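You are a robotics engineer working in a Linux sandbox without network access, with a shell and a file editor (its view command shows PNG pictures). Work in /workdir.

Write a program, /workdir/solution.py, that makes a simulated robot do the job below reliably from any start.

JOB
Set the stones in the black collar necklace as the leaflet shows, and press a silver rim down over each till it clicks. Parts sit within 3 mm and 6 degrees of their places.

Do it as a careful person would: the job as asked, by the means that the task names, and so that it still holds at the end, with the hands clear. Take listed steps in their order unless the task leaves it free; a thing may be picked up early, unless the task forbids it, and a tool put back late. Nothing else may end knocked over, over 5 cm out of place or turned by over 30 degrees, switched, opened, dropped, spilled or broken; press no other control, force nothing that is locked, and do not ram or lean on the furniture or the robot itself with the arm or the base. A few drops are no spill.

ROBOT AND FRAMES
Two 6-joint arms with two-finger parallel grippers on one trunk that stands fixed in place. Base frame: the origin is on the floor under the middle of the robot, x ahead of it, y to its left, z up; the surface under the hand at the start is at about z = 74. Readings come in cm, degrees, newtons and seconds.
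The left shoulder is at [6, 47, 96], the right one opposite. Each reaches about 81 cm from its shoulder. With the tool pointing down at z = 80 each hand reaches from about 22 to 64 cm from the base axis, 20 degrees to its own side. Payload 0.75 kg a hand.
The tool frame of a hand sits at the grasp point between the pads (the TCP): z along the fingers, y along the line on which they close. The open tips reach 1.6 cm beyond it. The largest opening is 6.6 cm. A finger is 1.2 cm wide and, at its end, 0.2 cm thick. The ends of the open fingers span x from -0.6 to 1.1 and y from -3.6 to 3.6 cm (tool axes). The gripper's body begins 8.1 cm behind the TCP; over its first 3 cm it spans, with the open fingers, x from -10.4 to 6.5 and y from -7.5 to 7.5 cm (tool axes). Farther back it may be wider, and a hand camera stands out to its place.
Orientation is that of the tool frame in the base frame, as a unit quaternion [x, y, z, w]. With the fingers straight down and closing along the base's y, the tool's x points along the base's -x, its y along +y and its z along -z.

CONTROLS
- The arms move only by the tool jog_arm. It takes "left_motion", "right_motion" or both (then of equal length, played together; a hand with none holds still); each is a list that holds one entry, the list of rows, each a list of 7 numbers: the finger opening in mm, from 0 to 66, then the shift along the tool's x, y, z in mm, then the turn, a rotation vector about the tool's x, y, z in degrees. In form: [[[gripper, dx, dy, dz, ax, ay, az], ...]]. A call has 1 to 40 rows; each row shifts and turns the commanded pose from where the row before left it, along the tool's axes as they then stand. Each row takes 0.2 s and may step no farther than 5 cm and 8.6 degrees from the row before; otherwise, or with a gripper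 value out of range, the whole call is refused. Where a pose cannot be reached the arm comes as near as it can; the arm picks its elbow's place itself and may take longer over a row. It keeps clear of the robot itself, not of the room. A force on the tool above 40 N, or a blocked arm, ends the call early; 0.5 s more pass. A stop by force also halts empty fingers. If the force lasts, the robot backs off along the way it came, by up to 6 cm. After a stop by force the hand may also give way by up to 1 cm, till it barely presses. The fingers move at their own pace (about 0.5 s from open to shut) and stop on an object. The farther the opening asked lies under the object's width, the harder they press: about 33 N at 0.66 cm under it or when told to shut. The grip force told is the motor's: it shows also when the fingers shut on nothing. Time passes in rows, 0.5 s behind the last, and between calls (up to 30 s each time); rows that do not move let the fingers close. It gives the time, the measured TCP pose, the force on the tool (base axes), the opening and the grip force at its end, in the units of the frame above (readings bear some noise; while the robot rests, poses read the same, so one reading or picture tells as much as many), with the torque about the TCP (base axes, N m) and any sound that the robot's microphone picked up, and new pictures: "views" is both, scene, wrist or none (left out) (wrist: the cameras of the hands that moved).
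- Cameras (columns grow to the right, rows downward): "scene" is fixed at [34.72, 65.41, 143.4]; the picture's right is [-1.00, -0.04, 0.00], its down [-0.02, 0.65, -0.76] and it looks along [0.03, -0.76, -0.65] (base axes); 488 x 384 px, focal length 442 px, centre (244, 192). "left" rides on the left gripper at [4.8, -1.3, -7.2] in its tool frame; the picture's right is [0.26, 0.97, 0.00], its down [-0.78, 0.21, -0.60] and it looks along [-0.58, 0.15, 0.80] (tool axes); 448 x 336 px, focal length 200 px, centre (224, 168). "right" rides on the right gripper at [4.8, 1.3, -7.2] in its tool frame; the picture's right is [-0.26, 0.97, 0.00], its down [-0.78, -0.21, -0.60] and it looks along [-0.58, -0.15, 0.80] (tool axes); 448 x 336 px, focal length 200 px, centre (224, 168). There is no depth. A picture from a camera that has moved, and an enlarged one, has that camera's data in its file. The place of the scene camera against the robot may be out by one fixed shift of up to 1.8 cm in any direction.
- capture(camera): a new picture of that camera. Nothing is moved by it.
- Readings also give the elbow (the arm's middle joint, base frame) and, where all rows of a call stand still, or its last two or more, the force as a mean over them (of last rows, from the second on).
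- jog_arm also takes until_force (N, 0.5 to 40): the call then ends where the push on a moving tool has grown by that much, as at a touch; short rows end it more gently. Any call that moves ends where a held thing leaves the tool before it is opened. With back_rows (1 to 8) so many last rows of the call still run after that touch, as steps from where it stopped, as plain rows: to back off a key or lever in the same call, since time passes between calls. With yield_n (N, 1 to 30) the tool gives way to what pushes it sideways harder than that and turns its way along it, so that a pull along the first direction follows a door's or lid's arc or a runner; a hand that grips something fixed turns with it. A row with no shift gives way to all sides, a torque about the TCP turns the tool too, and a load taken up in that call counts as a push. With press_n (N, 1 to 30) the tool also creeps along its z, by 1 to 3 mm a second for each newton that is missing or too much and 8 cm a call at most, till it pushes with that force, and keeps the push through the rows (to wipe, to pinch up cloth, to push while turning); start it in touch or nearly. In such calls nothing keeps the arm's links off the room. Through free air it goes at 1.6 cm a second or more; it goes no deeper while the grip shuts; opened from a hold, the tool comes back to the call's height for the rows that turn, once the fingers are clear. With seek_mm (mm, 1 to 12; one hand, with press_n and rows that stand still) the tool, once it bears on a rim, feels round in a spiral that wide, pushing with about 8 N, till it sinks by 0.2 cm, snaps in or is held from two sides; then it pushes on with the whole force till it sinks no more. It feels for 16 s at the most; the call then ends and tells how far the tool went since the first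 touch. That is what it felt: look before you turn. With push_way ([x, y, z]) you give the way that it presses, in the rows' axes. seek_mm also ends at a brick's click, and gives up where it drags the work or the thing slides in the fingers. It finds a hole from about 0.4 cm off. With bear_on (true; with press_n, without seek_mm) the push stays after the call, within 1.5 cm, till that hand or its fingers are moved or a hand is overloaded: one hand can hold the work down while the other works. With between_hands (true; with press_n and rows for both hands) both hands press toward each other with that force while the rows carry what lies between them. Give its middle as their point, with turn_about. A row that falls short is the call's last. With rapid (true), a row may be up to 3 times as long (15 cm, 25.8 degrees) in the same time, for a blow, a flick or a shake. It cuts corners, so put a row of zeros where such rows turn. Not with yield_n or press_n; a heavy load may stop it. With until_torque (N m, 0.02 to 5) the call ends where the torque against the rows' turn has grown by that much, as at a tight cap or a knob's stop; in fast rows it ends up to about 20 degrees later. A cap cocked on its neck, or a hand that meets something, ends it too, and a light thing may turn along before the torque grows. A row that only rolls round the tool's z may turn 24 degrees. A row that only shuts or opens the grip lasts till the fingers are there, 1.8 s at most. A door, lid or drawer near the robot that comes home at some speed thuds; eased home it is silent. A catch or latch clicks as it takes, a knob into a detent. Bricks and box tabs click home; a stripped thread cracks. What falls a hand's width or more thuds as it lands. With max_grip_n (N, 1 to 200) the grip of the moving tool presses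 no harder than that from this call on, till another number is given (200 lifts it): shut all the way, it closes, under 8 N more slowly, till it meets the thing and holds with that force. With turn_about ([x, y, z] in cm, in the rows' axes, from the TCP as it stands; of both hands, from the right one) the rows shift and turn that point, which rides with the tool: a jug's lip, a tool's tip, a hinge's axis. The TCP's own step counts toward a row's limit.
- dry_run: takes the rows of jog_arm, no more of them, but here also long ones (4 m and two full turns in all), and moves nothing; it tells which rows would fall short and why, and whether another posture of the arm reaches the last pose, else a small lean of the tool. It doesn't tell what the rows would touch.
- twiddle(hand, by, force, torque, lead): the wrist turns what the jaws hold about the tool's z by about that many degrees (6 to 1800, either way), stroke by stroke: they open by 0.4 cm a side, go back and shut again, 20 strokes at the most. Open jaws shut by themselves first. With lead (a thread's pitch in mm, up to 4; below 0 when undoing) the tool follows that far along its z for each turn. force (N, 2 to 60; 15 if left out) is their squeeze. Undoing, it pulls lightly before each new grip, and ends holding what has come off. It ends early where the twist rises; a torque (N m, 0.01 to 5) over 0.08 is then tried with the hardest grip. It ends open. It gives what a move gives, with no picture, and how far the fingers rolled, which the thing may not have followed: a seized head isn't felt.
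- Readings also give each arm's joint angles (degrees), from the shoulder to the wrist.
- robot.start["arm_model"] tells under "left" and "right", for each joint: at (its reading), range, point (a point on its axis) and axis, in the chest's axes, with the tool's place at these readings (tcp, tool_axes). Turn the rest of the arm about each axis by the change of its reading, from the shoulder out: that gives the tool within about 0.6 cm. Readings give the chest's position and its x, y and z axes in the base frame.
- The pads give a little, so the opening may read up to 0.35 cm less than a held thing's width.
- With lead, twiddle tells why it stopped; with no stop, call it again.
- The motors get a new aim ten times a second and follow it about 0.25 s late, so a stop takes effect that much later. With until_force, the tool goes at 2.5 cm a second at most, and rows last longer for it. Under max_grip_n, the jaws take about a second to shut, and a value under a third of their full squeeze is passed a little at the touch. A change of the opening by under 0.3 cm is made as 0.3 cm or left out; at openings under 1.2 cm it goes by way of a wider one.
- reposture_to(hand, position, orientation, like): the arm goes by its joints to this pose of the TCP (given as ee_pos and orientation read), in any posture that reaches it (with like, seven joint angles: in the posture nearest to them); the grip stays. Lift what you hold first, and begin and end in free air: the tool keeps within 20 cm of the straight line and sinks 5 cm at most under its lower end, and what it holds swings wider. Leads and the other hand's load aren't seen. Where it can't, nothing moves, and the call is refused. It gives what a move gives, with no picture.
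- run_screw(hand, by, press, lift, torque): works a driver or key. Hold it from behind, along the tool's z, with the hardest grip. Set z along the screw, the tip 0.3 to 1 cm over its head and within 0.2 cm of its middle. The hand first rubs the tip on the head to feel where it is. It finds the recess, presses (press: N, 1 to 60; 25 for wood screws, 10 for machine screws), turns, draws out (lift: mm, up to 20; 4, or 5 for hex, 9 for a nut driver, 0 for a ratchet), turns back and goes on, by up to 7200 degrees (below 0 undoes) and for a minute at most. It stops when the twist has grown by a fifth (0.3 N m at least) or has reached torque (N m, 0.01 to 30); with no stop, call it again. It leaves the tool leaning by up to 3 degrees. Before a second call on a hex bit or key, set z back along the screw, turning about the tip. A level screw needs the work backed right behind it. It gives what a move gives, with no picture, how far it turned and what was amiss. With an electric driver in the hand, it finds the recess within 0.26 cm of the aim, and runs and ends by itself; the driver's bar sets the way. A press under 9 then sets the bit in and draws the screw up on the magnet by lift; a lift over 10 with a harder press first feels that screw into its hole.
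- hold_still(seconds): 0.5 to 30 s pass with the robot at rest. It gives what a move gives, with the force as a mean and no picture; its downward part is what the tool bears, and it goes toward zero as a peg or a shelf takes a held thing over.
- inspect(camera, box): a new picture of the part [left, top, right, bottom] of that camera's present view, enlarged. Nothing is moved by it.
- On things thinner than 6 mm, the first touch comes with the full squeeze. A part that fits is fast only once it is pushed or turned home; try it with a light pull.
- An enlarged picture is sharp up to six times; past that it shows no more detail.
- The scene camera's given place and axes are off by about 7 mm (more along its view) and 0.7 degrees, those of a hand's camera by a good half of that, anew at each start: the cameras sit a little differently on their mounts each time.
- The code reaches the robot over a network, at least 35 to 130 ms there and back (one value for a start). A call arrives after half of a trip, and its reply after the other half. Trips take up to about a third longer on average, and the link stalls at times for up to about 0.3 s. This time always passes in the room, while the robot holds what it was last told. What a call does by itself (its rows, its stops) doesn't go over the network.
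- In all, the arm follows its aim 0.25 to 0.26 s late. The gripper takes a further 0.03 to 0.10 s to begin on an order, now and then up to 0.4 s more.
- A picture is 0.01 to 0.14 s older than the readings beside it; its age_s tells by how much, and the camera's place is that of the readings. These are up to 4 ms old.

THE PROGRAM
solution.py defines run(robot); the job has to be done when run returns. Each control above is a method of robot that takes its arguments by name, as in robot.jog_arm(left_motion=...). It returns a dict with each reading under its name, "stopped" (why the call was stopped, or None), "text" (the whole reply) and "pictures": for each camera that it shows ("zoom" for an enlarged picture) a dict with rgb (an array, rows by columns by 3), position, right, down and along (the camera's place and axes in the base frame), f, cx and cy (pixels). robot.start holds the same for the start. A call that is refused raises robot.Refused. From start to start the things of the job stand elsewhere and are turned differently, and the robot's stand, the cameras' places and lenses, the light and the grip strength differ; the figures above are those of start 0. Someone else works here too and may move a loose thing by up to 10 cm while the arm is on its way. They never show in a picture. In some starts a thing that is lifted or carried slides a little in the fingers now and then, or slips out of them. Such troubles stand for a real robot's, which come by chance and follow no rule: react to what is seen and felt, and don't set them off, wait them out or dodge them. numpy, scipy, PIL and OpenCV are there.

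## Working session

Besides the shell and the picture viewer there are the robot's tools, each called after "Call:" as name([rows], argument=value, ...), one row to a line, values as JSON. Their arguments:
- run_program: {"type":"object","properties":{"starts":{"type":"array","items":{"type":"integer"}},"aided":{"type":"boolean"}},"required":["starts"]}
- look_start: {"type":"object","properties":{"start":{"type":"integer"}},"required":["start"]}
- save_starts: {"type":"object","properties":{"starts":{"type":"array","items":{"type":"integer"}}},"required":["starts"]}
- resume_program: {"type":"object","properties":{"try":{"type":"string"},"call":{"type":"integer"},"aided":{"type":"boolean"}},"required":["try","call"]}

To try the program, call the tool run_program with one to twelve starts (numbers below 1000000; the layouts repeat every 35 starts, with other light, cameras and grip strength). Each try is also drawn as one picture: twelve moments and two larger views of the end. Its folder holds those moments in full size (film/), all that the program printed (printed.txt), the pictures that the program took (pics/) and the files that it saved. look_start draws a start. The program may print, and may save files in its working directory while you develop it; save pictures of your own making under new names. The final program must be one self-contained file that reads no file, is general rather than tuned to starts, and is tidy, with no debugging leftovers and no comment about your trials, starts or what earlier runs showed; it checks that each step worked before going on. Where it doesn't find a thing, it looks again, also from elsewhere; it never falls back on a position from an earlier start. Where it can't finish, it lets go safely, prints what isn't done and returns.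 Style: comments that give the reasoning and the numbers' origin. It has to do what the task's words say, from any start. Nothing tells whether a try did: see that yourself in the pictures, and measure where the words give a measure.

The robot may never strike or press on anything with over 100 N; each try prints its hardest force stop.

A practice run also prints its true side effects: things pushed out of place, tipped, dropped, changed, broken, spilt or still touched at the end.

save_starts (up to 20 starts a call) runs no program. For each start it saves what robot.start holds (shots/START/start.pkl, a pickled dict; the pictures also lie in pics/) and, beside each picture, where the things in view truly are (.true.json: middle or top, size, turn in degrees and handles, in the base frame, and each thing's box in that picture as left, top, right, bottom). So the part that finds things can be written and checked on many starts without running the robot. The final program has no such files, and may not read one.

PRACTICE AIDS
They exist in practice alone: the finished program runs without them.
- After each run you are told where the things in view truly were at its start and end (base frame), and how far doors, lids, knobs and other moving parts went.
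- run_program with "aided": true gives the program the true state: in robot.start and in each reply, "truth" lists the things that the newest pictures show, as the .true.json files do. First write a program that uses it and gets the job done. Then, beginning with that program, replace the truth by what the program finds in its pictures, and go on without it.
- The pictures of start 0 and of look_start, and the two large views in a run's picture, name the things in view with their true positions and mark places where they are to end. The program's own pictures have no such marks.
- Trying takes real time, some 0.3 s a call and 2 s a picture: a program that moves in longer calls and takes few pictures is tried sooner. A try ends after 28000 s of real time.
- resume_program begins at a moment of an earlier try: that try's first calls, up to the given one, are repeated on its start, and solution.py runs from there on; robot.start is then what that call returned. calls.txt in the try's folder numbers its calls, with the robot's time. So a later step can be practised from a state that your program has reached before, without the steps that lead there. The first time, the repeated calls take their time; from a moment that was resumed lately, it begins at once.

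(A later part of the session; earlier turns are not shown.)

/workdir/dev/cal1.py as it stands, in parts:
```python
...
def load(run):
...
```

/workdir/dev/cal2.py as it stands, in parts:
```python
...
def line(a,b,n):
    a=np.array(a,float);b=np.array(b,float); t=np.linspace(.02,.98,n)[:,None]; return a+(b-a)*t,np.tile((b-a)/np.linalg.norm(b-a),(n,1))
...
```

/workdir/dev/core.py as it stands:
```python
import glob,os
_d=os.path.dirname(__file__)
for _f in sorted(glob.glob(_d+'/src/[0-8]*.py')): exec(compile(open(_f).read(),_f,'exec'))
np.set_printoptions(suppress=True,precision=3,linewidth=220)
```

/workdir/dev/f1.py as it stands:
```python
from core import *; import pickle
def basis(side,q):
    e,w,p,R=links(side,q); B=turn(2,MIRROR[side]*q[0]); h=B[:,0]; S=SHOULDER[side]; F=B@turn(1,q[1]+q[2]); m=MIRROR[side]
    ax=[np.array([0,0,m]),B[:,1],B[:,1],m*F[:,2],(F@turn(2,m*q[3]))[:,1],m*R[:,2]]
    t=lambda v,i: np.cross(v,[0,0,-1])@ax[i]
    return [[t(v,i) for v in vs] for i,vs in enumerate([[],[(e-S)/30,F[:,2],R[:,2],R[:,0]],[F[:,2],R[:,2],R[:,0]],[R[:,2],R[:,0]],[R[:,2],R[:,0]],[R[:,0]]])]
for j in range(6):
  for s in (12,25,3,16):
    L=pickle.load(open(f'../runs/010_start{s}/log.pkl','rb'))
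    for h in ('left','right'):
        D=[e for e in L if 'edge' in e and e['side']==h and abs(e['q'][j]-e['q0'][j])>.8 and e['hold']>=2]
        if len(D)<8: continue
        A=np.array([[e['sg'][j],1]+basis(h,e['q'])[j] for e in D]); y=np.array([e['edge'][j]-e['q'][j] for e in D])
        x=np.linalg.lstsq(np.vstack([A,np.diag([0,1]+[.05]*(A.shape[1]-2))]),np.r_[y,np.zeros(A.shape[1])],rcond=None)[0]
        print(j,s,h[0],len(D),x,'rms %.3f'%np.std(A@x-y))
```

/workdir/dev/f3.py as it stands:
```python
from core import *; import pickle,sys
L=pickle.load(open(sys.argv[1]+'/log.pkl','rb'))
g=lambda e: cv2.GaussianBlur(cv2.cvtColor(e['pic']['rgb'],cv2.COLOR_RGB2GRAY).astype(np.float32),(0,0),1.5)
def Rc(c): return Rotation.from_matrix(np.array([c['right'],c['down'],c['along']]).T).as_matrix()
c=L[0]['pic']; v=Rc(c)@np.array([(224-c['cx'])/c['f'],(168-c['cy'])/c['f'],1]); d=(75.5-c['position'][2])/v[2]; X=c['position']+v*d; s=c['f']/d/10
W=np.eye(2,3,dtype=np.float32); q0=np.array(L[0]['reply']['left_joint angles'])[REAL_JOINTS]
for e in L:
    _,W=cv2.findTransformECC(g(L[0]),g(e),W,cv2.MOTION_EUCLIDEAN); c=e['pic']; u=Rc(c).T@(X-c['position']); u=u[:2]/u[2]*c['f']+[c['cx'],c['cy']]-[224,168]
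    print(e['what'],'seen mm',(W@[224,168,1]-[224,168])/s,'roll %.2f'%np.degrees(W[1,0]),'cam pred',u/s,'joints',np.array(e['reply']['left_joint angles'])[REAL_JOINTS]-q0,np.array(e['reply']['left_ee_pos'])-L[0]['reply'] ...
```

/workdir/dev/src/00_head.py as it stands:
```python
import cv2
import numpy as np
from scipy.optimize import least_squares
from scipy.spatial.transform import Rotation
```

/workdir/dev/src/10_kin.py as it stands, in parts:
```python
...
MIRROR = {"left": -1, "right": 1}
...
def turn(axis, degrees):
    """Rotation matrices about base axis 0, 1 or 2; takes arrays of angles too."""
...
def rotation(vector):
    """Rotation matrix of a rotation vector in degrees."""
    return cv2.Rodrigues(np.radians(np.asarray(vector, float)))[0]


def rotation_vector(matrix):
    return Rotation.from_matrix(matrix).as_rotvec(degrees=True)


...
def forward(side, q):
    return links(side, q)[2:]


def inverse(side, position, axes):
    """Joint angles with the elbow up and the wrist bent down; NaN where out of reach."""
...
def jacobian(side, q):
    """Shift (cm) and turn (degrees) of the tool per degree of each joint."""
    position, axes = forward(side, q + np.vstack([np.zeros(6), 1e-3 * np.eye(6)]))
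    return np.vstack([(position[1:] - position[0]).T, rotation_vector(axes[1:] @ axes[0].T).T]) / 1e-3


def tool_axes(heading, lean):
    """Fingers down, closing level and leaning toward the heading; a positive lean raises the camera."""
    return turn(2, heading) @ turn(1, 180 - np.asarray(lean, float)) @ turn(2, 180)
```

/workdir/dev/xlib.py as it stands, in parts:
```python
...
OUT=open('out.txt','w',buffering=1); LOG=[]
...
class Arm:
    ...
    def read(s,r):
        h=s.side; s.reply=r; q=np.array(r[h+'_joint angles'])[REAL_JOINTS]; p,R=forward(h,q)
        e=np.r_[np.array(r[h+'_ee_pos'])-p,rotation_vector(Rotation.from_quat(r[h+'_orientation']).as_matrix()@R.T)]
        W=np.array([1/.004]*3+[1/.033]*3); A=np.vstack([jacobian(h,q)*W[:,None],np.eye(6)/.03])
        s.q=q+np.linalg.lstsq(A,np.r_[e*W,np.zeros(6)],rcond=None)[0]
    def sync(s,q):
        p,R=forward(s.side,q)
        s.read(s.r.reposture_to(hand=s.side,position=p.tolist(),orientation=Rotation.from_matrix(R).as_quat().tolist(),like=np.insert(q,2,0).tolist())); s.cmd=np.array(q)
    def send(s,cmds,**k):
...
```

```bash
cd /workdir/dev; python f3.py ../runs/012_start12
```

```text
hold seen mm [0. 0.] roll 0.00 cam pred [0. 0.] joints [0. 0. 0. 0. 0. 0.] [0. 0. 0.]
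hold seen mm [-0.361  0.183] roll -0.05 cam pred [-0.357  0.217] joints [ 0.   0.  -0.1  0.   0.   0. ] [ 0.01 -0.04  0.02]
hold seen mm [-0.689  0.312] roll -0.02 cam pred [-0.595  0.321] joints [ 0.1  0.  -0.1  0.   0.   0. ] [ 0.   -0.07  0.03]
hold seen mm [-0.952  0.426] roll 0.01 cam pred [-0.864  0.129] joints [ 0.1  0.1 -0.2  0.   0.   0. ] [ 0.01 -0.09  0.04]
hold seen mm [-1.946  0.849] roll -0.10 cam pred [-2.034  0.844] joints [ 0.1  0.2 -0.4  0.   0.   0. ] [ 0.   -0.22  0.01]
hold seen mm [-2.148  0.878] roll -0.10 cam pred [-2.181  0.773] joints [ 0.2  0.3 -0.5 -0.1 -0.1  0. ] [ 0.01 -0.24 -0.03]
hold seen mm [-2.077  0.796] roll -0.05 cam pred [-2.248  0.835] joints [ 0.2  0.4 -0.5 -0.1 -0.1  0. ] [-0.01 -0.24 -0.13]
hold seen mm [-1.941  0.691] roll 0.07 cam pred [-1.961  0.914] joints [ 0.2  0.5 -0.5 -0.1 -0.1  0. ] [ 0.   -0.24 -0.19]
zero seen mm [-1.926  0.679] roll 0.12 cam pred [-2.036  0.946] joints [ 0.2  0.5 -0.5 -0.1 -0.1  0. ] [ 0.   -0.24 -0.2 ]
zero seen mm [-1.91   0.671] roll 0.12 cam pred [-2.023  0.929] joints [ 0.2  0.5 -0.5 -0.1 -0.1  0. ] [-0.01 -0.24 -0.21]
zero seen mm [-1.888  0.662] roll 0.13 cam pred [-1.998  0.945] joints [ 0.2  0.5 -0.5 -0.1 -0.1  0. ] [-0.01 -0.24 -0.21]
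zero seen mm [-1.862  0.659] roll 0.11 cam pred [-1.983  0.948] joints [ 0.2  0.5 -0.5 -0.1 -0.1  0. ] [-0.01 -0.24 -0.22]
j4 seen mm [-1.837  0.652] roll 0.11 cam pred [-1.969  0.937] joints [ 0.2  0.5 -0.5 -0.1 -0.1  0. ] [-0.01 -0.24 -0.23]
j4 seen mm [-1.788  0.63 ] roll 0.12 cam pred [-1.831  0.917] joints [ 0.2  0.5 -0.5 -0.1 -0.1  0. ] [-0.01 -0.24 -0.24]
j4 seen mm [-0.835 -0.033] roll 0.08 cam pred [-1.036  0.237] joints [ 0.2  0.5 -0.3 -0.1 -0.1  0. ] [-0.07 -0.16 -0.34]
j4 seen mm [-0.577 -0.193] roll 0.15 cam pred [-0.904  0.104] joints [ 0.2  0.5 -0.3 -0.1 -0.1  0. ] [-0.09 -0.14 -0.38]
j4 seen mm [-0.462 -0.27 ] roll 0.19 cam pred [-0.759  0.074] joints [ 0.2  0.5 -0.2 -0.1 -0.1  0. ] [-0.1  -0.13 -0.39]
j4 seen mm [-1.669 -1.255] roll 1.17 cam pred [-0.195 -1.198] joints [ 0.2  0.5 -0.2  0.1  0.1 -0.2] [-0.17 -0.1  -0.44]
j4 seen mm [-1.558 -1.233] roll 1.03 cam pred [-0.215 -1.231] joints [ 0.2  0.5 -0.3  0.1  0.2 -0.2] [-0.17 -0.1  -0.44]
j4 seen mm [-1.478 -1.236] roll 1.00 cam pred [-0.096 -1.168] joints [ 0.2  0.5 -0.3  0.1  0.2 -0.2] [-0.17 -0.09 -0.43]
j4 seen mm [-1.449 -1.287] roll 1.11 cam pred [ 0.042 -1.301] joints [ 0.2  0.5 -0.2  0.1  0.2 -0.2] [-0.18 -0.08 -0.45]
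j4 seen mm [-1.363 -1.317] roll 1.17 cam pred [ 0.295 -1.364] joints [ 0.2  0.5 -0.2  0.1  0.1 -0.2] [-0.18 -0.06 -0.47]
j4 seen mm [-1.256 -1.365] roll 1.23 cam pred [ 0.445 -1.419] joints [ 0.2  0.5 -0.2  0.1  0.1 -0.2] [-0.18 -0.05 -0.49]
j4 seen mm [-1.131 -1.362] roll 1.16 cam pred [ 0.451 -1.587] joints [ 0.2  0.5 -0.1  0.1  0.1 -0.3] [-0.19 -0.03 -0.5 ]
j2 seen mm [-0.633 -1.586] roll 1.23 cam pred [ 1.158 -1.559] joints [ 0.1  0.5 -0.1  0.4  0.2 -0.7] [-0.2   0.05 -0.53]
j2 seen mm [-0.393 -1.623] roll 1.17 cam pred [ 1.292 -1.618] joints [ 0.   0.5 -0.1  0.4  0.3 -0.7] [-0.2   0.07 -0.54]
j2 seen mm [-0.215 -1.68 ] roll 1.17 cam pred [ 1.445 -1.651] joints [ 0.   0.5 -0.1  0.4  0.3 -0.7] [-0.2   0.08 -0.55]
j2 seen mm [ 1.983 -1.572] roll 1.33 cam pred [ 3.91  -1.388] joints [ 0.   0.5 -0.1 -0.1  0.6 -0.1] [-0.16  0.26 -0.61]
j2 seen mm [ 2.161 -1.631] roll 1.34 cam pred [ 4.01  -1.487] joints [ 0.   0.6 -0.1 -0.2  0.6  0. ] [-0.16  0.27 -0.61]
j2 seen mm [ 2.298 -1.7  ] roll 1.36 cam pred [ 4.172 -1.48 ] joints [ 0.   0.6 -0.1 -0.2  0.6  0.1] [-0.17  0.28 -0.63]
j2 seen mm [ 2.302 -1.871] roll 1.56 cam pred [ 4.09  -1.786] joints [ 0.1  0.6  0.  -0.2  0.6  0.1] [-0.18  0.29 -0.65]
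j2 seen mm [ 3.451 -3.117] roll 1.74 cam pred [ 5.759 -3.05 ] joints [ 0.1  0.6  0.4 -0.2  0.5  0.1] [-0.3   0.39 -0.87]
j2 seen mm [ 3.597 -3.298] roll 1.76 cam pred [ 5.927 -3.208] joints [ 0.1  0.6  0.4 -0.2  0.5  0.1] [-0.32  0.41 -0.9 ]
j2 seen mm [ 3.722 -3.55 ] roll 1.69 cam pred [ 5.981 -3.428] joints [ 0.1  0.6  0.4 -0.1  0.5  0.1] [-0.34  0.41 -0.92]
j2 seen mm [ 3.793 -3.69 ] roll 1.73 cam pred [ 5.869 -3.698] joints [ 0.1  0.6  0.5 -0.1  0.5  0.1] [-0.35  0.44 -0.93]
j2 seen mm [ 5.154 -5.332] roll 1.45 cam pred [ 7.107 -5.247] joints [ 0.1  0.6  0.8 -0.1  0.4  0. ] [-0.48  0.54 -1.14]
j0 seen mm [ 5.152 -5.965] roll 1.40 cam pred [ 7.379 -5.627] joints [ 0.1  0.6  0.9  0.1  0.4 -0.5] [-0.53  0.53 -1.19]
j0 seen mm [ 5.209 -6.102] roll 1.48 cam pred [ 7.434 -6.016] joints [ 0.1  0.6  0.9  0.1  0.4 -0.5] [-0.54  0.55 -1.22]
j0 seen mm [ 5.304 -6.305] roll 1.59 cam pred [ 7.608 -6.201] joints [ 0.1  0.6  1.   0.1  0.4 -0.5] [-0.56  0.56 -1.24]
j0 seen mm [ 5.364 -6.548] roll 1.65 cam pred [ 7.771 -6.456] joints [ 0.1  0.6  1.   0.1  0.4 -0.5] [-0.58  0.57 -1.26]
j0 seen mm [ 5.542 -6.75 ] roll 1.62 cam pred [ 7.951 -6.737] joints [ 0.1  0.6  1.   0.1  0.4 -0.5] [-0.6   0.58 -1.28]
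j0 seen mm [ 5.553 -7.461] roll 1.48 cam pred [ 7.194 -7.433] joints [ 0.2  0.6  1.1  0.1  0.4 -0.4] [-0.68  0.52 -1.29]
j0 seen mm [ 4.786 -8.036] roll 2.07 cam pred [ 6.673 -7.911] joints [ 0.2  0.6  1.1  0.1  0.4 -0.3] [-0.73  0.49 -1.3 ]
j0 seen mm [ 4.584 -8.533] roll 1.98 cam pred [ 5.97  -8.575] joints [ 0.3  0.6  1.1  0.1  0.4 -0.2] [-0.81  0.45 -1.29]
j0 seen mm [ 4.489 -8.611] roll 1.98 cam pred [ 5.859 -8.672] joints [ 0.3  0.6  1.1  0.1  0.4 -0.2] [-0.82  0.45 -1.29]
j0 seen mm [ 4.433 -9.332] roll 1.97 cam pred [ 5.039 -9.088] joints [ 0.4  0.6  1.2  0.1  0.3 -0.1] [-0.89  0.38 -1.37]
j0 seen mm [ 4.374 -9.794] roll 1.88 cam pred [ 4.565 -9.571] joints [ 0.5  0.6  1.2  0.1  0.3 -0.1] [-0.94  0.35 -1.39]
j0 seen mm [  4.166 -10.307] roll 1.70 cam pred [ 4.335 -9.958] joints [ 0.5  0.6  1.3  0.1  0.3 -0.1] [-1.    0.32 -1.39]
```

```bash
cd /workdir/dev; cat > x9.py <<'E'
def run(robot):
    A={h:Arm(robot,h) for h in MIRROR}; rng=np.random.default_rng(0)
    for h,a in A.items(): a.sync(inverse(h,np.array([28,-42.*MIRROR[h],97]),turn(1,180)))
    h='left'; a=A[h]
    q=inverse(h,np.array([46,4,84.]),tool_axes(-25,25)); a.sync(q)
    def rec(tag):
        t=a.reply['time']; a.read(robot.hold_still(seconds=1.5)); r=a.reply
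        LOG.append(dict(tag=tag,cmd=a.cmd.copy(),q=a.q.copy(),F=r[h+'_mean force'],T=r[h+'_ft_torque'],t=t))
    a.read(robot.hold_still(seconds=30)); a.read(robot.hold_still(seconds=30)); rec('rest')
    for j,st in ((2,.1),(4,.08),(0,.05),(1,.2),(3,.1)):
        for k in range(12): a.sync(a.cmd+np.eye(6)[j]*st*(1 if k<8 else -2)); rec('rep%d'%j)
    a.sync(q); a.read(robot.hold_still(seconds=30)); rec('rest')
    for j,st in ((2,.1),(4,.08)):
        for k in range(12): a.send([a.cmd+np.eye(6)[j]*st*(1 if k<8 else -2)]); rec('jog%d'%j)
    for d in ([0,0,-.05],[.03,0,0]):
        for k in range(12):
            p,R=forward(h,a.cmd); a.send([inverse(h,p+d,R)]); rec('shift')
    pickle.dump(LOG,open('log.pkl','wb'))
E
cat src/00_head.py src/10_kin.py xlib.py x9.py > ../solution.py
cat > f4.py <<'E'
from core import *; import pickle,sys
np.set_printoptions(precision=2)
L=pickle.load(open(sys.argv[1]+'/log.pkl','rb')); t0=0
for e in L:
    J=jacobian('left',e['q']); tau=J[:3].T@e['F']*.573+J[3:].T@e['T']
    print(f"{e['tag']:5s}",'%.1f'%(e['t']-t0),'cmd',e['cmd']-L[0]['cmd'],'q',e['q']-L[0]['q'],'tau',tau); t0=e['t']+1.5
E
```

```text
(no output)
```

Call:
run_program(starts=[12])

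```text
start 12: the program ran to its end; ended at 422 s after 225 calls; force stops 0; side effects: none; picture: runs/013_start12/film.png
truly, at the start (base frame, cm): large purple stone middle [55.2, 15.7, 75.8], turned 96.0 degrees; medium teal stone middle [42.0, -7.9, 75.7], turned 142.0 degrees; medium teal stone middle [60.0, 12.3, 75.7], turned 25.0 degrees; small red stone middle [63.5, 16.3, 75.7], turned 10.0 degrees; small red stone middle [28.4, 13.6, 74.6], turned 108.0 degrees; tiny blue stone middle [39.3, 8.3, 74.5], turned -61.0 degrees; tiny blue stone middle [42.6, 32.6, 74.5], turned -79.0 degrees; large silver rim middle [44.2, -20.3, 75.5], turned 27.0 degrees; medium silver rim middle [47.7, -28.5, 75.3], turned -8.0 degrees; medium silver rim middle [63.3, -23.3, 75.5], turned -70.0 degrees; small silver rim middle [36.0, -15.2, 74.4], turned 0.0 degrees; small silver rim middle [40.9, 3.5, 75.2], turned -128.0 degrees; tiny silver rim middle [45.8, -14.6, 75.5], turned -157.0 degrees; tiny silver rim middle [39.0, -3.6, 74.4], turned -133.0 degrees; black collar necklace middle [55.2, 0.0, 75.5], turned -90.0 degrees; medium yellow stone middle [46.0, 18.8, 75.7], turned -90.0 degrees
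truly, at the end (base frame, cm): large purple stone middle [55.2, 15.7, 75.8], turned 96.0 degrees; medium teal stone middle [42.0, -7.9, 75.7], turned 142.0 degrees; medium teal stone middle [60.0, 12.3, 75.7], turned 25.0 degrees; small red stone middle [63.5, 16.3, 75.7], turned 10.0 degrees; small red stone middle [28.4, 13.6, 74.6], turned 108.0 degrees; tiny blue stone middle [39.3, 8.3, 74.5], turned -61.0 degrees; tiny blue stone middle [42.6, 32.6, 74.5], turned -79.0 degrees; large silver rim middle [44.2, -20.3, 75.5], turned 27.0 degrees; medium silver rim middle [47.7, -28.5, 75.3], turned -8.0 degrees; medium silver rim middle [63.3, -23.3, 75.5], turned -70.0 degrees; small silver rim middle [36.0, -15.2, 74.4], turned 0.0 degrees; small silver rim middle [40.9, 3.5, 75.2], turned -128.0 degrees; tiny silver rim middle [45.8, -14.6, 75.5], turned -157.0 degrees; tiny silver rim middle [39.0, -3.6, 74.4], turned -133.0 degrees; black collar necklace middle [55.2, 0.0, 75.5], turned -90.0 degrees; collar stone board middle [53.5, 0.0, 74.8], turned -90.0 degrees
```

```bash
cd /workdir/dev; python f4.py ../runs/013_start12 | sed 's/  */ /g'
```

```text
rest 67.7 cmd [0. 0. 0. 0. 0. 0.] q [0. 0. 0. 0. 0. 0.] tau [-0.01 -0.32 0.01 -0.02 0.17 -0. ]
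rep2 1.5 cmd [0. 0. 0.1 0. 0. 0. ] q [ 0. -0.02 0.13 -0.02 -0.09 -0.03] tau [ 0.3 -1.88 -3.02 -0.09 -1.37 0.06]
rep2 1.4 cmd [0. 0. 0.2 0. 0. 0. ] q [-0.02 0.04 0.18 -0.03 -0.16 -0.03] tau [ 0.17 -1.4 -2.1 -0.03 -0.93 0.07]
rep2 1.5 cmd [0. 0. 0.3 0. 0. 0. ] q [-0. 0. 0.42 -0.09 -0.39 -0.04] tau [ 0.26 -1.88 -3.07 -0.14 -1.43 0.03]
rep2 1.4 cmd [0. 0. 0.4 0. 0. 0. ] q [ 0.01 0.03 0.5 -0.11 -0.4 -0.02] tau [ 0.23 -1.74 -3.2 -0.17 -1.54 0.02]
rep2 1.5 cmd [0. 0. 0.5 0. 0. 0. ] q [ 0. 0.02 0.59 -0.37 -0.21 0.1 ] tau [-0.27 -0.46 -0.38 -0.03 -0.23 0.03]
rep2 1.4 cmd [0. 0. 0.6 0. 0. 0. ] q [ 0.02 0.01 0.68 -0.39 -0.14 0.11] tau [ 0.02 -1.16 -1.87 -0.1 -0.92 0.03]
rep2 1.4 cmd [0. 0. 0.7 0. 0. 0. ] q [ 0.04 0. 0.81 -0.5 -0.18 0.16] tau [ 0.17 -1.42 -2.57 -0.06 -1.27 0.08]
rep2 1.5 cmd [0. 0. 0.8 0. 0. 0. ] q [ 0.04 0.01 0.93 -0.5 -0.22 0.17] tau [ 0.19 -1.76 -3.15 -0.16 -1.49 0.04]
rep2 1.4 cmd [0. 0. 0.6 0. 0. 0. ] q [ 0.05 0.04 0.92 -0.52 -0.23 0.24] tau [-0.32 0.68 1.66 0.07 0.83 -0. ]
rep2 1.5 cmd [0. 0. 0.4 0. 0. 0. ] q [ 0.03 0.01 0.87 -0.5 -0.18 0.27] tau [-0.36 1.11 2.32 0.1 1.1 -0.02]
rep2 1.4 cmd [0. 0. 0.2 0. 0. 0. ] q [ 0.04 0.05 0.72 -0.28 -0.1 0.2 ] tau [-0.34 0.83 1.86 0.13 1.25 0.04]
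rep2 1.4 cmd [ 0. 0. -0. 0. 0. 0.] q [ 0.06 0.04 0.63 -0.3 -0.09 0.2 ] tau [-0.27 1.65 3.35 0.21 1.87 -0. ]
rep4 1.5 cmd [ 0. 0. -0. 0. 0.08 0. ] q [ 0.03 0.09 0.46 -0.3 -0.14 0.19] tau [-0.1 1. 2.33 0.17 1.31 -0.01]
rep4 1.4 cmd [ 0. 0. -0. 0. 0.16 0. ] q [ 0.02 0.09 0.38 -0.28 -0.14 0.18] tau [-0.11 0.74 1.72 0.09 0.98 0. ]
rep4 1.4 cmd [ 0. 0. -0. 0. 0.24 0. ] q [ 0.03 0.07 0.3 -0.28 -0.06 0.22] tau [-0.14 0.63 1.34 0.07 0.77 -0.01]
rep4 1.5 cmd [ 0. 0. -0. 0. 0.32 0. ] q [ 0.02 0.06 0.38 -0.28 -0.13 0.18] tau [ 0.18 -1.08 -2.19 -0.11 -1.04 0.02]
rep4 1.4 cmd [ 0. 0. -0. 0. 0.4 0. ] q [ 0.01 0.06 0.41 -0.28 -0.12 0.18] tau [ 0.3 -0.63 -1.5 -0.02 -0.73 0.02]
rep4 1.5 cmd [ 0. 0. -0. 0. 0.48 0. ] q [ 0.01 0. 0.55 -0.28 -0.19 0.18] tau [ 0.1 -0.61 -1.18 -0.03 -0.53 0.05]
rep4 1.4 cmd [ 0. 0. -0. 0. 0.56 0. ] q [-0. 0.07 0.41 0.05 0.18 -0.09] tau [-0.14 1.17 2.17 0.06 0.99 -0.05]
rep4 1.4 cmd [ 0. 0. -0. 0. 0.64 0. ] q [-0.02 0.05 0.4 0.04 0.17 -0.05] tau [ 0.05 0.81 1.61 0.04 0.73 -0.08]
rep4 1.5 cmd [ 0. 0. -0. 0. 0.48 0. ] q [-0.02 0.08 0.32 0.05 0.26 -0.06] tau [0.02 0.56 1.14 0.09 0.5 0.02]
rep4 1.4 cmd [ 0. 0. -0. 0. 0.32 0. ] q [-0.01 0.08 0.28 0.05 0.25 -0.06] tau [-0.24 0.32 1.03 0.11 0.62 0.05]
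rep4 1.5 cmd [ 0. 0. -0. 0. 0.16 0. ] q [-0.01 0.06 0.33 -0.38 -0.14 0.3 ] tau [-0.04 -0.78 -1.2 -0.05 -0.44 0.03]
rep4 1.4 cmd [ 0. 0. -0. 0. 0. 0.] q [-0. 0.06 0.36 -0.38 -0.2 0.3 ] tau [ 0.01 -0.59 -0.85 -0.03 -0.27 0.03]
rep0 1.5 cmd [ 0.05 0. -0. 0. 0. 0. ] q [ 0.02 0.07 0.31 -0.39 -0.18 0.31] tau [-0.51 0.58 1.48 0.04 0.9 0.01]
rep0 1.4 cmd [ 0.1 0. -0. 0. 0. 0. ] q [ 0.05 0.08 0.32 -0.47 -0.2 0.19] tau [-0.05 -0.6 -1.19 -0.18 -0.43 -0.04]
rep0 1.4 cmd [ 0.15 0. -0. 0. 0. 0. ] q [ 0.05 0.12 0.31 -0.47 -0.22 0.19] tau [ 0.11 -0.41 -0.9 -0.04 -0.36 0.01]
rep0 1.5 cmd [ 0.2 0. -0. 0. 0. 0. ] q [ 0.11 0.12 0.33 -0.43 -0.28 0.15] tau [-0.35 -0.25 -0.28 -0.12 0.01 -0.01]
rep0 1.4 cmd [ 0.25 0. -0. 0. 0. 0. ] q [ 0.16 0.05 0.39 -0.48 -0.28 0.19] tau [-0.28 -0.2 -0.19 -0.06 0.03 0.03]
rep0 1.5 cmd [ 0.3 0. -0. 0. 0. 0. ] q [ 0.18 0.04 0.41 -0.46 -0.33 0.21] tau [-0.31 -0.14 -0.12 -0.03 0.04 0.03]
rep0 1.4 cmd [ 0.35 0. -0. 0. 0. 0. ] q [ 0.26 0.1 0.34 -0.48 -0.32 0.3 ] tau [-0.39 0.17 0.39 -0.05 0.25 -0.01]
rep0 1.5 cmd [ 0.4 0. -0. 0. 0. 0. ] q [ 0.29 0.1 0.32 -0.5 -0.32 0.26] tau [-0.3 -0.02 0.19 -0.03 0.16 0.01]
rep0 1.5 cmd [ 0.3 0. -0. 0. 0. 0. ] q [ 0.31 0.1 0.37 -0.5 -0.36 0.27] tau [-0.05 -0.5 -0.99 -0.06 -0.47 0. ]
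rep0 1.4 cmd [ 0.2 0. -0. 0. 0. 0. ] q [ 0.29 0.09 0.37 -0.5 -0.35 0.27] tau [0.26 0.08 0.34 0.09 0.26 0.01]
rep0 1.5 cmd [ 0.1 0. -0. 0. 0. 0. ] q [ 0.24 0.08 0.41 -0.48 -0.41 0.19] tau [ 0.4 -0.24 -0.41 0.01 -0.14 -0.03]
rep0 1.4 cmd [-0. 0. -0. 0. 0. 0.] q [ 0.2 0.08 0.41 -0.46 -0.42 0.11] tau [ 0.35 -0.3 -0.48 -0.06 -0.17 -0.04]
rep1 1.4 cmd [-0. 0.2 -0. 0. 0. 0. ] q [ 0.16 0.12 0.41 -0.47 -0.44 0.1 ] tau [ 0.47 -0.75 -0.87 0. -0.23 -0. ]
rep1 1.5 cmd [-0. 0.4 -0. 0. 0. 0. ] q [ 0.12 0.15 0.4 -0.28 -0.43 -0.09] tau [ 0.25 -0.14 0.59 0.04 0.35 -0.04]
rep1 1.4 cmd [-0. 0.6 -0. 0. 0. 0. ] q [ 0.08 0.12 0.48 -0.28 -0.48 -0.1 ] tau [ 0.21 -1.15 -0.55 -0.02 0.09 -0.01]
rep1 1.5 cmd [-0. 0.8 -0. 0. 0. 0. ] q [ 0.08 0.25 0.41 -0.44 -0.22 0.32] tau [-0.64 0.83 3.99 0.23 2.37 0.02]
rep1 1.4 cmd [-0. 1. -0. 0. 0. 0.] q [ 0.09 0.3 0.43 -0.6 -0.28 0.48] tau [-0.19 -1.59 -0.36 0.01 0.39 0.05]
rep1 1.5 cmd [-0. 1.2 -0. 0. 0. 0. ] q [ 0.08 0.46 0.48 -0.36 -0.49 0.42] tau [-0.04 -2.02 -0.84 -0.16 0.03 -0.03]
rep1 1.4 cmd [-0. 1.4 -0. 0. 0. 0. ] q [ 0.07 0.77 0.38 -0.27 -0.34 0.41] tau [-0.48 0.18 2.62 0.21 1.64 0.07]
rep1 1.5 cmd [-0. 1.6 -0. 0. 0. 0. ] q [ 0.08 0.85 0.39 -0.38 -0.34 0.4 ] tau [-0.15 -1.61 -0.25 0.01 0.45 0.05]
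rep1 1.4 cmd [-0. 1.2 -0. 0. 0. 0. ] q [ 0.07 0.88 0.34 -0.41 -0.08 0.39] tau [-0.54 1.01 3.44 0.15 1.95 0. ]
rep1 1.5 cmd [-0. 0.8 -0. 0. 0. 0. ] q [ 0.07 0.88 0.32 -0.38 -0.1 -0. ] tau [ 0.26 -0.16 -0.27 -0.03 -0.03 -0.03]
rep1 1.4 cmd [-0. 0.4 -0. 0. 0. 0. ] q [ 0.03 0.87 0.37 -0.18 -0.4 -0.11] tau [ 0.58 -0.44 -2. -0.06 -1.1 -0.02]
rep1 1.5 cmd [-0. 0. -0. 0. 0. 0.] q [ 0.05 0.82 0.3 -0. -0.09 -0.29] tau [-0.06 2.37 2.11 0.1 0.57 -0.06]
rep3 1.4 cmd [-0. 0. -0. 0.1 0. 0. ] q [ 0.04 0.82 0.19 -0.01 -0.05 -0.3 ] tau [ 0.07 1.74 1.22 0.06 0.23 -0.04]
rep3 1.5 cmd [-0. 0. -0. 0.2 0. 0. ] q [ 0.02 0.77 0.14 -0.01 -0.01 -0.31] tau [ 0.08 1.38 0.73 0.07 0.01 -0. ]
rep3 1.4 cmd [-0. 0. -0. 0.3 0. 0. ] q [-0.01 0.71 0.22 0.25 -0.1 -0.28] tau [ 0.5 0.06 -1.57 -0.09 -0.96 -0.05]
rep3 1.4 cmd [-0. 0. -0. 0.4 0. 0. ] q [-0.02 0.69 0.22 0.27 -0.12 -0.29] tau [ 0.27 0.3 -1.24 -0.07 -0.81 -0.01]
rep3 1.5 cmd [-0. 0. -0. 0.5 0. 0. ] q [-0.03 0.64 0.22 0.33 -0.11 -0.31] tau [ 0.32 0.26 -1.07 -0.05 -0.72 -0.03]
rep3 1.4 cmd [-0. 0. -0. 0.6 0. 0. ] q [-0.02 0.62 0.2 0.45 -0.13 -0.29] tau [ 0.32 0.49 -0.52 -0.06 -0.42 -0.06]
rep3 1.5 cmd [-0. 0. -0. 0.7 0. 0. ] q [-0.02 0.58 0.24 0.42 -0.19 -0.28] tau [ 0.27 0.51 -0.46 -0.06 -0.37 -0.04]
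rep3 1.5 cmd [-0. 0. -0. 0.8 0. 0. ] q [-0.01 0.53 0.3 0.42 -0.21 0.38] tau [ 0.07 -0.46 -2.36 -0.15 -1.37 0. ]
rep3 1.4 cmd [-0. 0. -0. 0.6 0. 0. ] q [-0. 0.52 0.29 0.44 -0.2 0.11] tau [ 0.15 0.27 -0.82 0.04 -0.51 0.05]
rep3 1.4 cmd [-0. 0. -0. 0.4 0. 0. ] q [-0. 0.49 0.32 0.4 -0.28 0.11] tau [ 0.2 0.27 -0.71 0.04 -0.45 0.03]
rep3 1.5 cmd [-0. 0. -0. 0.2 0. 0. ] q [-0.02 0.47 0.33 0.42 -0.3 -0.11] tau [ 0.32 0.26 -0.89 0.02 -0.62 0.02]
rep3 1.4 cmd [-0. 0. -0. 0. 0. 0.] q [-0.01 0.45 0.28 -0.42 -0.23 0.38] tau [-0.39 1.46 2.06 0.17 0.86 0.04]
rest 32.1 cmd [0. 0. 0. 0. 0. 0.] q [ 0.06 0.3 0.09 -0.46 -0.04 0.4 ] tau [-0.03 0.22 0.04 0.02 -0.07 -0.02]
jog2 1.4 cmd [0. 0. 0.1 0. 0. 0. ] q [ 0.06 0.28 0.18 -0.47 -0.06 0.41] tau [ 0.32 -1.02 -2.31 -0.1 -1.21 0.01]
jog2 1.4 cmd [0. 0. 0.2 0. 0. 0. ] q [ 0.07 0.33 0.2 -0.49 -0.13 0.48] tau [ 0.39 -1.18 -2.72 -0.05 -1.39 0.04]
jog2 1.5 cmd [0. 0. 0.3 0. 0. 0. ] q [ 0.07 0.27 0.65 -0.58 -0.42 0.6 ] tau [ 0.16 -1.49 -3.53 -0.16 -1.84 0.06]
jog2 1.4 cmd [0. 0. 0.4 0. 0. 0. ] q [ 0.08 0.24 0.78 -0.63 -0.49 0.57] tau [ 0.31 -1. -2.66 -0.1 -1.42 0.04]
jog2 1.5 cmd [0. 0. 0.5 0. 0. 0. ] q [ 0.09 0.22 0.83 -0.6 -0.5 0.57] tau [-0.16 0. -0.97 -0.07 -0.73 0.01]
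jog2 1.4 cmd [0. 0. 0.6 0. 0. 0. ] q [ 0.07 0.27 0.71 -0.32 -0.02 0.29] tau [-0.07 1.23 2.08 0.14 0.91 0.01]
jog2 1.5 cmd [0. 0. 0.7 0. 0. 0. ] q [ 0.07 0.27 0.74 -0.32 -0.01 0.29] tau [ 0.36 -0.59 -1.76 -0.06 -1.06 -0.01]
jog2 1.4 cmd [0. 0. 0.8 0. 0. 0. ] q [ 0.07 0.24 0.81 -0.29 -0.01 0.29] tau [ 0.1 -0.61 -1.48 -0.05 -0.86 0.01]
jog2 1.4 cmd [0. 0. 0.6 0. 0. 0. ] q [ 0.07 0.23 0.8 -0.29 -0.01 0.29] tau [-0.11 0.73 0.92 0.05 0.31 0. ]
jog2 1.6 cmd [0. 0. 0.4 0. 0. 0. ] q [ 0.07 0.23 0.65 -0.37 -0.1 0.09] tau [-0.02 -0.4 -0.87 -0.03 -0.34 0.01]
jog2 1.4 cmd [0. 0. 0.2 0. 0. 0. ] q [ 0.08 0.22 0.54 -0.37 -0.08 0.13] tau [-0.45 1.65 2.79 0.13 1.34 0. ]
jog2 1.5 cmd [ 0. 0. -0. 0. 0. 0.] q [ 0.09 0.2 0.55 -0.3 -0.39 0.14] tau [ 0.28 0.14 -0.4 -0.05 -0.16 -0.06]
jog4 1.5 cmd [ 0. 0. -0. 0. 0.08 0. ] q [ 0.08 0.21 0.42 -0.28 -0.13 0.11] tau [-0.36 1.88 3.02 0.15 1.38 0. ]
jog4 1.4 cmd [ 0. 0. -0. 0. 0.16 0. ] q [ 0.09 0.21 0.34 -0.3 -0.11 0.11] tau [-0.26 1.45 2.32 0.07 1.05 -0.04]
jog4 1.5 cmd [ 0. 0. -0. 0. 0.24 0. ] q [ 0.08 0.19 0.31 -0.31 -0.11 0.1 ] tau [ 0.05 0.43 0.21 0.03 -0.03 0. ]
jog4 1.4 cmd [ 0. 0. -0. 0. 0.32 0. ] q [ 0.07 0.17 0.33 -0.31 -0.12 0.1 ] tau [ 0.13 0.4 0.14 0.06 -0.06 0. ]
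jog4 1.5 cmd [ 0. 0. -0. 0. 0.4 0. ] q [ 0.07 0.16 0.33 -0.31 -0.11 0.1 ] tau [ 0.1 0.33 0.11 0.02 -0.05 -0.01]
jog4 1.4 cmd [ 0. 0. -0. 0. 0.48 0. ] q [ 0.05 0.16 0.39 -0.29 -0.13 0.09] tau [ 0.38 -1.02 -2.43 -0.1 -1.26 0.01]
jog4 1.5 cmd [ 0. 0. -0. 0. 0.56 0. ] q [ 0.04 0.16 0.17 0.09 0.56 -0.33] tau [-0.16 1.98 3.72 0.18 1.84 -0.05]
jog4 1.4 cmd [ 0. 0. -0. 0. 0.64 0. ] q [ 0. 0.16 0.1 0.07 0.57 -0.3 ] tau [0.01 1.07 2.24 0.17 1.16 0.01]
jog4 1.4 cmd [ 0. 0. -0. 0. 0.48 0. ] q [-0.01 0.18 0.02 0.14 0.59 -0.32] tau [-0.02 0.81 1.61 0.06 0.78 -0.04]
jog4 1.5 cmd [ 0. 0. -0. 0. 0.32 0. ] q [-0.02 0.15 0.1 -0.21 0.27 -0.11] tau [ 0.11 -0.8 -1.62 -0.06 -0.7 0.02]
jog4 1.4 cmd [ 0. 0. -0. 0. 0.16 0. ] q [-0.01 0.16 0.1 -0.29 0.26 -0.02] tau [ 0.01 -0.32 -0.32 0.05 0.03 0.04]
jog4 1.6 cmd [ 0. 0. -0. 0. 0. 0.] q [-0.01 0.14 0.12 -0.29 0.2 -0.02] tau [-0.19 0.14 0.26 0.05 0.19 0.06]
shift 1.4 cmd [ 0. 0.04 0.02 -0.02 -0.06 0.03] q [ 0.01 0.15 0.08 -0.32 0.22 -0.01] tau [-0.24 -0.13 0.16 0. 0.24 0.02]
shift 1.6 cmd [ 0. 0.09 0.04 -0.04 -0.13 0.05] q [ 0.01 0.17 -0.05 -0.3 0.23 -0.02] tau [-0.21 1.21 2.9 0.21 1.63 0.01]
shift 1.5 cmd [ 0. 0.14 0.06 -0.06 -0.19 0.08] q [ 0.01 0.17 -0.08 -0.3 0.22 -0.02] tau [-0.2 0.03 0.94 0.06 0.69 0.01]
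shift 1.4 cmd [ 0. 0.18 0.08 -0.08 -0.25 0.11] q [ 0.02 0.22 -0.17 -0.29 0.23 -0.02] tau [-0.26 -0.1 1.08 0.05 0.87 0.01]
shift 1.5 cmd [ 0. 0.23 0.1 -0.1 -0.32 0.13] q [ 0.01 0.23 -0.06 -0.3 0. -0.01] tau [ 0.1 -1.52 -1.89 -0.12 -0.68 0.01]
shift 1.4 cmd [ 0. 0.27 0.12 -0.12 -0.38 0.16] q [ 0.02 0.27 -0.03 -0.39 -0.06 0.08] tau [-0.01 -1.14 -1.03 0.01 -0.22 0.05]
shift 1.5 cmd [ 0. 0.32 0.14 -0.14 -0.44 0.18] q [ 0.02 0.25 0.04 -0.42 -0.08 0.08] tau [-0.07 -0.91 -0.67 -0. -0.03 0.05]
shift 1.4 cmd [ 0. 0.36 0.16 -0.16 -0.51 0.21] q [-0. 0.26 0.11 -0.4 -0.2 0.09] tau [-0.03 -1.21 -1.29 -0.03 -0.32 0.07]
shift 1.4 cmd [ 0. 0.41 0.18 -0.18 -0.57 0.24] q [-0.01 0.3 0.11 -0.38 -0.22 0.08] tau [ 0.03 -1.01 -0.97 -0.04 -0.2 0.02]
shift 1.5 cmd [ 0. 0.45 0.2 -0.2 -0.63 0.26] q [-0.01 0.33 0.11 -0.41 -0.21 0.08] tau [-0.01 -0.85 -0.68 -0.01 -0.08 0.04]
shift 1.4 cmd [ 0. 0.5 0.22 -0.21 -0.7 0.29] q [-0. 0.31 0.2 -0.48 -0.31 0.29] tau [-0.21 -1.01 -0.55 -0.01 0.1 0.07]
shift 1.5 cmd [ 0. 0.55 0.24 -0.23 -0.76 0.32] q [ 0.03 0.38 0.2 -0.53 -0.44 0.37] tau [-0.1 -1.09 -0.63 -0.01 0.09 0.05]
shift 1.4 cmd [-0.03 0.58 0.17 -0.21 -0.73 0.27] q [ 0.04 0.4 0.2 -0.53 -0.44 0.38] tau [-0.21 -1. -0.47 -0. 0.13 0.06]
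shift 1.4 cmd [-0.05 0.62 0.11 -0.19 -0.71 0.22] q [ 0.05 0.44 0.15 -0.59 -0.48 0.4 ] tau [-0.51 0.26 2.49 0.14 1.75 0.03]
shift 1.4 cmd [-0.08 0.65 0.04 -0.17 -0.69 0.18] q [ 0.04 0.45 0.13 -0.59 -0.49 0.4 ] tau [-0.26 -0.09 1.76 0.1 1.3 0.02]
shift 1.5 cmd [-0.1 0.69 -0.03 -0.14 -0.66 0.13] q [ 0.05 0.49 0.06 -0.61 -0.48 0.4 ] tau [-0.43 -0.23 1.32 -0.01 1.06 -0.01]
shift 1.5 cmd [-0.13 0.72 -0.1 -0.12 -0.64 0.08] q [ 0.04 0.52 0.07 -0.61 -0.49 0.4 ] tau [-0.25 -0.64 0.21 -0.02 0.46 0.04]
shift 1.4 cmd [-0.16 0.76 -0.16 -0.1 -0.61 0.04] q [ 0.02 0.56 -0.03 -0.62 -0.48 0.39] tau [-0.24 0.59 2.62 0.14 1.56 -0.01]
shift 1.5 cmd [-0.18 0.8 -0.23 -0.07 -0.59 -0.01] q [ 0.02 0.61 -0.11 -0.62 -0.5 0.39] tau [-0.19 0.29 1.99 0.12 1.23 0.01]
shift 1.4 cmd [-0.21 0.83 -0.3 -0.05 -0.56 -0.05] q [-0.02 0.65 -0.21 -0.53 -0.43 0.18] tau [ 0. 0.6 2.32 0.14 1.33 -0.01]
shift 1.4 cmd [-0.23 0.87 -0.37 -0.03 -0.54 -0.1 ] q [-0.02 0.62 -0.22 -0.52 -0.37 0.17] tau [ 0.09 0.3 2.16 0.12 1.4 -0.05]
shift 1.5 cmd [-0.26 0.9 -0.44 -0. -0.51 -0.15] q [-0.05 0.65 -0.29 -0.51 -0.38 0.1 ] tau [ 0.03 0.35 2.31 0.13 1.46 -0.03]
shift 1.4 cmd [-0.29 0.94 -0.5 0.02 -0.49 -0.19] q [-0.09 0.71 -0.39 -0.51 -0.4 0.12] tau [-0.06 0.06 1.72 0.06 1.15 -0.04]
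shift 1.5 cmd [-0.31 0.98 -0.57 0.04 -0.46 -0.24] q [-0.11 0.74 -0.42 -0.52 -0.42 0.12] tau [-0.05 -0.11 1.3 0.06 0.91 0. ]
```

```bash
cd /workdir/dev; cat > f5.py <<'E'
from core import *; import pickle
exec(open('f1.py').read().split('for j in range(6)')[0].split('\n',1)[1])
L=[e for s in (12,25,3,16) for e in pickle.load(open(f'../runs/010_start{s}/log.pkl','rb')) if 'edge' in e]
def eff(e,mode,st):
    p,R=forward(e['side'],e['edge']); r=Rotation.from_matrix(R)
    if mode=='quat': r=Rotation.from_quat(np.round(r.as_quat()/st)*st)
    if mode=='eul': r=Rotation.from_euler('xyz',np.round(r.as_euler('xyz',degrees=True)/st)*st,degrees=True)
    if mode=='vec': r=Rotation.from_rotvec(np.round(r.as_rotvec()/st)*st)
    return inverse(e['side'],p,r.as_matrix())
for mode,st in (('none',0),('quat',.01),('quat',.001),('quat',.005),('eul',1),('eul',.5),('vec',.01)):
    out=[]
    for j in range(6):
        D=[e for e in L if abs(e['q'][j]-e['q0'][j])>1.5 and e['hold']>=2]
        A=np.array([[e['sg'][j],1]+basis(e['side'],e['q'])[j] for e in D]); y=np.array([eff(e,mode,st)[j]-e['q'][j] for e in D]); ok=np.isfinite(y); A=A[ok]; y=y[ok]
        x=np.linalg.lstsq(A,y,rcond=None)[0]; out.append(1.5*np.median(abs(A@x-y)))
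    print(mode,st,np.array(out))
E
python f5.py
```

```text
none 0 [0.084 0.269 0.528 0.326 0.351 0.311]
quat 0.01 [0.193 0.407 0.663 0.889 0.761 0.748]
quat 0.001 [0.092 0.272 0.559 0.374 0.326 0.315]
quat 0.005 [0.121 0.289 0.508 0.384 0.476 0.447]
eul 1 [0.148 0.384 0.784 0.974 0.795 0.942]
eul 0.5 [0.134 0.322 0.536 0.38  0.45  0.496]
vec 0.01 [0.133 0.295 0.608 0.498 0.441 0.373]
```

```bash
cd /workdir/dev; cat > x10.py <<'E'
def run(robot):
    A={h:Arm(robot,h) for h in MIRROR}; rng=np.random.default_rng(0)
    for h,a in A.items(): a.sync(inverse(h,np.array([28,-42.*MIRROR[h],97]),turn(1,180)))
    h='left'; a=A[h]
    q=inverse(h,np.array([46,4,84.]),tool_axes(-25,25))
    def rec(tag):
        r=a.reply
        LOG.append(dict(tag=tag,cmd=a.cmd.copy(),q=a.q.copy(),F=r[h+'_mean force'] if h+'_mean force' in r else r[h+'_wrist_force'],T=r[h+'_ft_torque'],t=r['time']))
    for tag,row,n in (('rz',[0,0,0,0,0,.1],40),('ry',[0,0,0,0,.1,0],40),('dy',[0,.2,0,0,0,0],40),('dx',[.2,0,0,0,0,0],40)):
        a.sync(q); a.read(robot.hold_still(seconds=30)); a.read(robot.hold_still(seconds=30)); rec(tag)
        for k in range(n):
            a.read(robot.jog_arm(left_motion=[[[66]+row]+[[66,0,0,0,0,0,0]]*3]))
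            p,R=forward(h,a.cmd); a.cmd=inverse(h,p+R@np.array(row[:3])/10,R@rotation(row[3:])); rec(tag)
    print(robot.dry_run(left_motion=[[[66,1,0,0,0,0,0]]])['text'],file=OUT)
    pickle.dump(LOG,open('log.pkl','wb'))
E
cat src/00_head.py src/10_kin.py xlib.py x10.py > ../solution.py
cat > plot.py <<'E'
import numpy as np,cv2
def plot(panels,out,W=460,H=330,cols=4):
    ims=[]
    for title,ys in panels:
        im=np.full((H,W,3),255,np.uint8); ys=[np.asarray(y,float) for y in ys]; lo=min(np.nanmin(y) for y in ys); hi=max(np.nanmax(y) for y in ys)+1e-9
        Y=lambda v: (H-15-(v-lo)/(hi-lo)*(H-40))
        st=10**np.floor(np.log10(hi-lo)); st/=(5 if (hi-lo)/st<2 else 2 if (hi-lo)/st<5 else 1)
        for g in np.arange(np.ceil(lo/st)*st,hi,st): cv2.line(im,(30,int(Y(g))),(W,int(Y(g))),(220,220,220)); cv2.putText(im,'%.3g'%(g if abs(g)>1e-9 else 0),(0,int(Y(g))+4),0,.35,(0,0,0))
        for y,c in zip(ys,[(0,0,255),(0,160,0),(255,0,0),(0,180,220),(200,0,200),(0,0,0),(150,150,0)]):
            P=np.c_[np.linspace(35,W-5,len(y)),Y(np.nan_to_num(y))].astype(np.int32); cv2.polylines(im,[P],False,c,1,cv2.LINE_AA)
            for p in P: cv2.circle(im,tuple(int(x) for x in p),1,c,-1)
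        cv2.putText(im,title,(40,14),0,.45,(0,0,0)); ims.append(im)
    while len(ims)%cols: ims.append(ims[0]*0+255)
    cv2.imwrite(out,np.vstack([np.hstack(ims[i:i+cols]) for i in range(0,len(ims),cols)]))
E
cat > f6.py <<'E'
from core import *; import pickle,sys; from plot import plot
L=pickle.load(open(sys.argv[1]+'/log.pkl','rb')); P=[[],[],[]]
for tag in ('rz','ry','dy','dx'):
    D=[e for e in L if e['tag']==tag]; q=np.array([e['q'] for e in D]); c=np.array([e['cmd'] for e in D]); p,R=forward('left',q); pc,Rc=forward('left',c)
    P[0].append((tag+' q-cmd  r g b y m k',list(((q-c)-(q-c)[0]*[0,1,1,0,0,0]).T)))
    P[1].append((tag+' tool shift mm rgb, turn deg ymk',list(((p-p[0])@R[0]*10).T)+list(rotation_vector(R[0].T@R).T)))
    P[2].append((tag+' F tool',list((np.array([e['F'] for e in D])@R[0]).T)))
plot(sum(P,[]),'m.png')
E
```

```text
(no output)
```

Call:
run_program(starts=[12])

```text
start 12: the program ran to its end; ended at 482 s after 175 calls; force stops 0; side effects: none; picture: runs/014_start12/film.png
truly, at the start (base frame, cm): large purple stone middle [55.2, 15.7, 75.8], turned 96.0 degrees; medium teal stone middle [42.0, -7.9, 75.7], turned 142.0 degrees; medium teal stone middle [60.0, 12.3, 75.7], turned 25.0 degrees; small red stone middle [63.5, 16.3, 75.7], turned 10.0 degrees; small red stone middle [28.4, 13.6, 74.6], turned 108.0 degrees; tiny blue stone middle [39.3, 8.3, 74.5], turned -61.0 degrees; tiny blue stone middle [42.6, 32.6, 74.5], turned -79.0 degrees; large silver rim middle [44.2, -20.3, 75.5], turned 27.0 degrees; medium silver rim middle [47.7, -28.5, 75.3], turned -8.0 degrees; medium silver rim middle [63.3, -23.3, 75.5], turned -70.0 degrees; small silver rim middle [36.0, -15.2, 74.4], turned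 0.0 degrees; small silver rim middle [40.9, 3.5, 75.2], turned -128.0 degrees; tiny silver rim middle [45.8, -14.6, 75.5], turned -157.0 degrees; tiny silver rim middle [39.0, -3.6, 74.4], turned -133.0 degrees; black collar necklace middle [55.2, 0.0, 75.5], turned -90.0 degrees; medium yellow stone middle [46.0, 18.8, 75.7], turned -90.0 degrees
truly, at the end (base frame, cm): large purple stone middle [55.2, 15.7, 75.8], turned 96.0 degrees; medium teal stone middle [42.0, -7.9, 75.7], turned 142.0 degrees; medium teal stone middle [60.0, 12.3, 75.7], turned 25.0 degrees; small red stone middle [63.5, 16.3, 75.7], turned 10.0 degrees; small red stone middle [28.4, 13.6, 74.6], turned 108.0 degrees; tiny blue stone middle [39.3, 8.3, 74.5], turned -61.0 degrees; tiny blue stone middle [42.6, 32.6, 74.5], turned -79.0 degrees; large silver rim middle [44.2, -20.3, 75.5], turned 27.0 degrees; medium silver rim middle [47.7, -28.5, 75.3], turned -8.0 degrees; medium silver rim middle [63.3, -23.3, 75.5], turned -70.0 degrees; small silver rim middle [36.0, -15.2, 74.4], turned 0.0 degrees; small silver rim middle [40.9, 3.5, 75.2], turned -128.0 degrees; tiny silver rim middle [45.8, -14.6, 75.5], turned -157.0 degrees; tiny silver rim middle [39.0, -3.6, 74.4], turned -133.0 degrees; black collar necklace middle [55.2, 0.0, 75.5], turned -90.0 degrees; collar stone board middle [53.5, 0.0, 74.8], turned -90.0 degrees
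```

```bash
cd /workdir/dev; python f6.py ../runs/014_start12; cat ../runs/014_start12/out.txt
```

```text
every row is in reach
```

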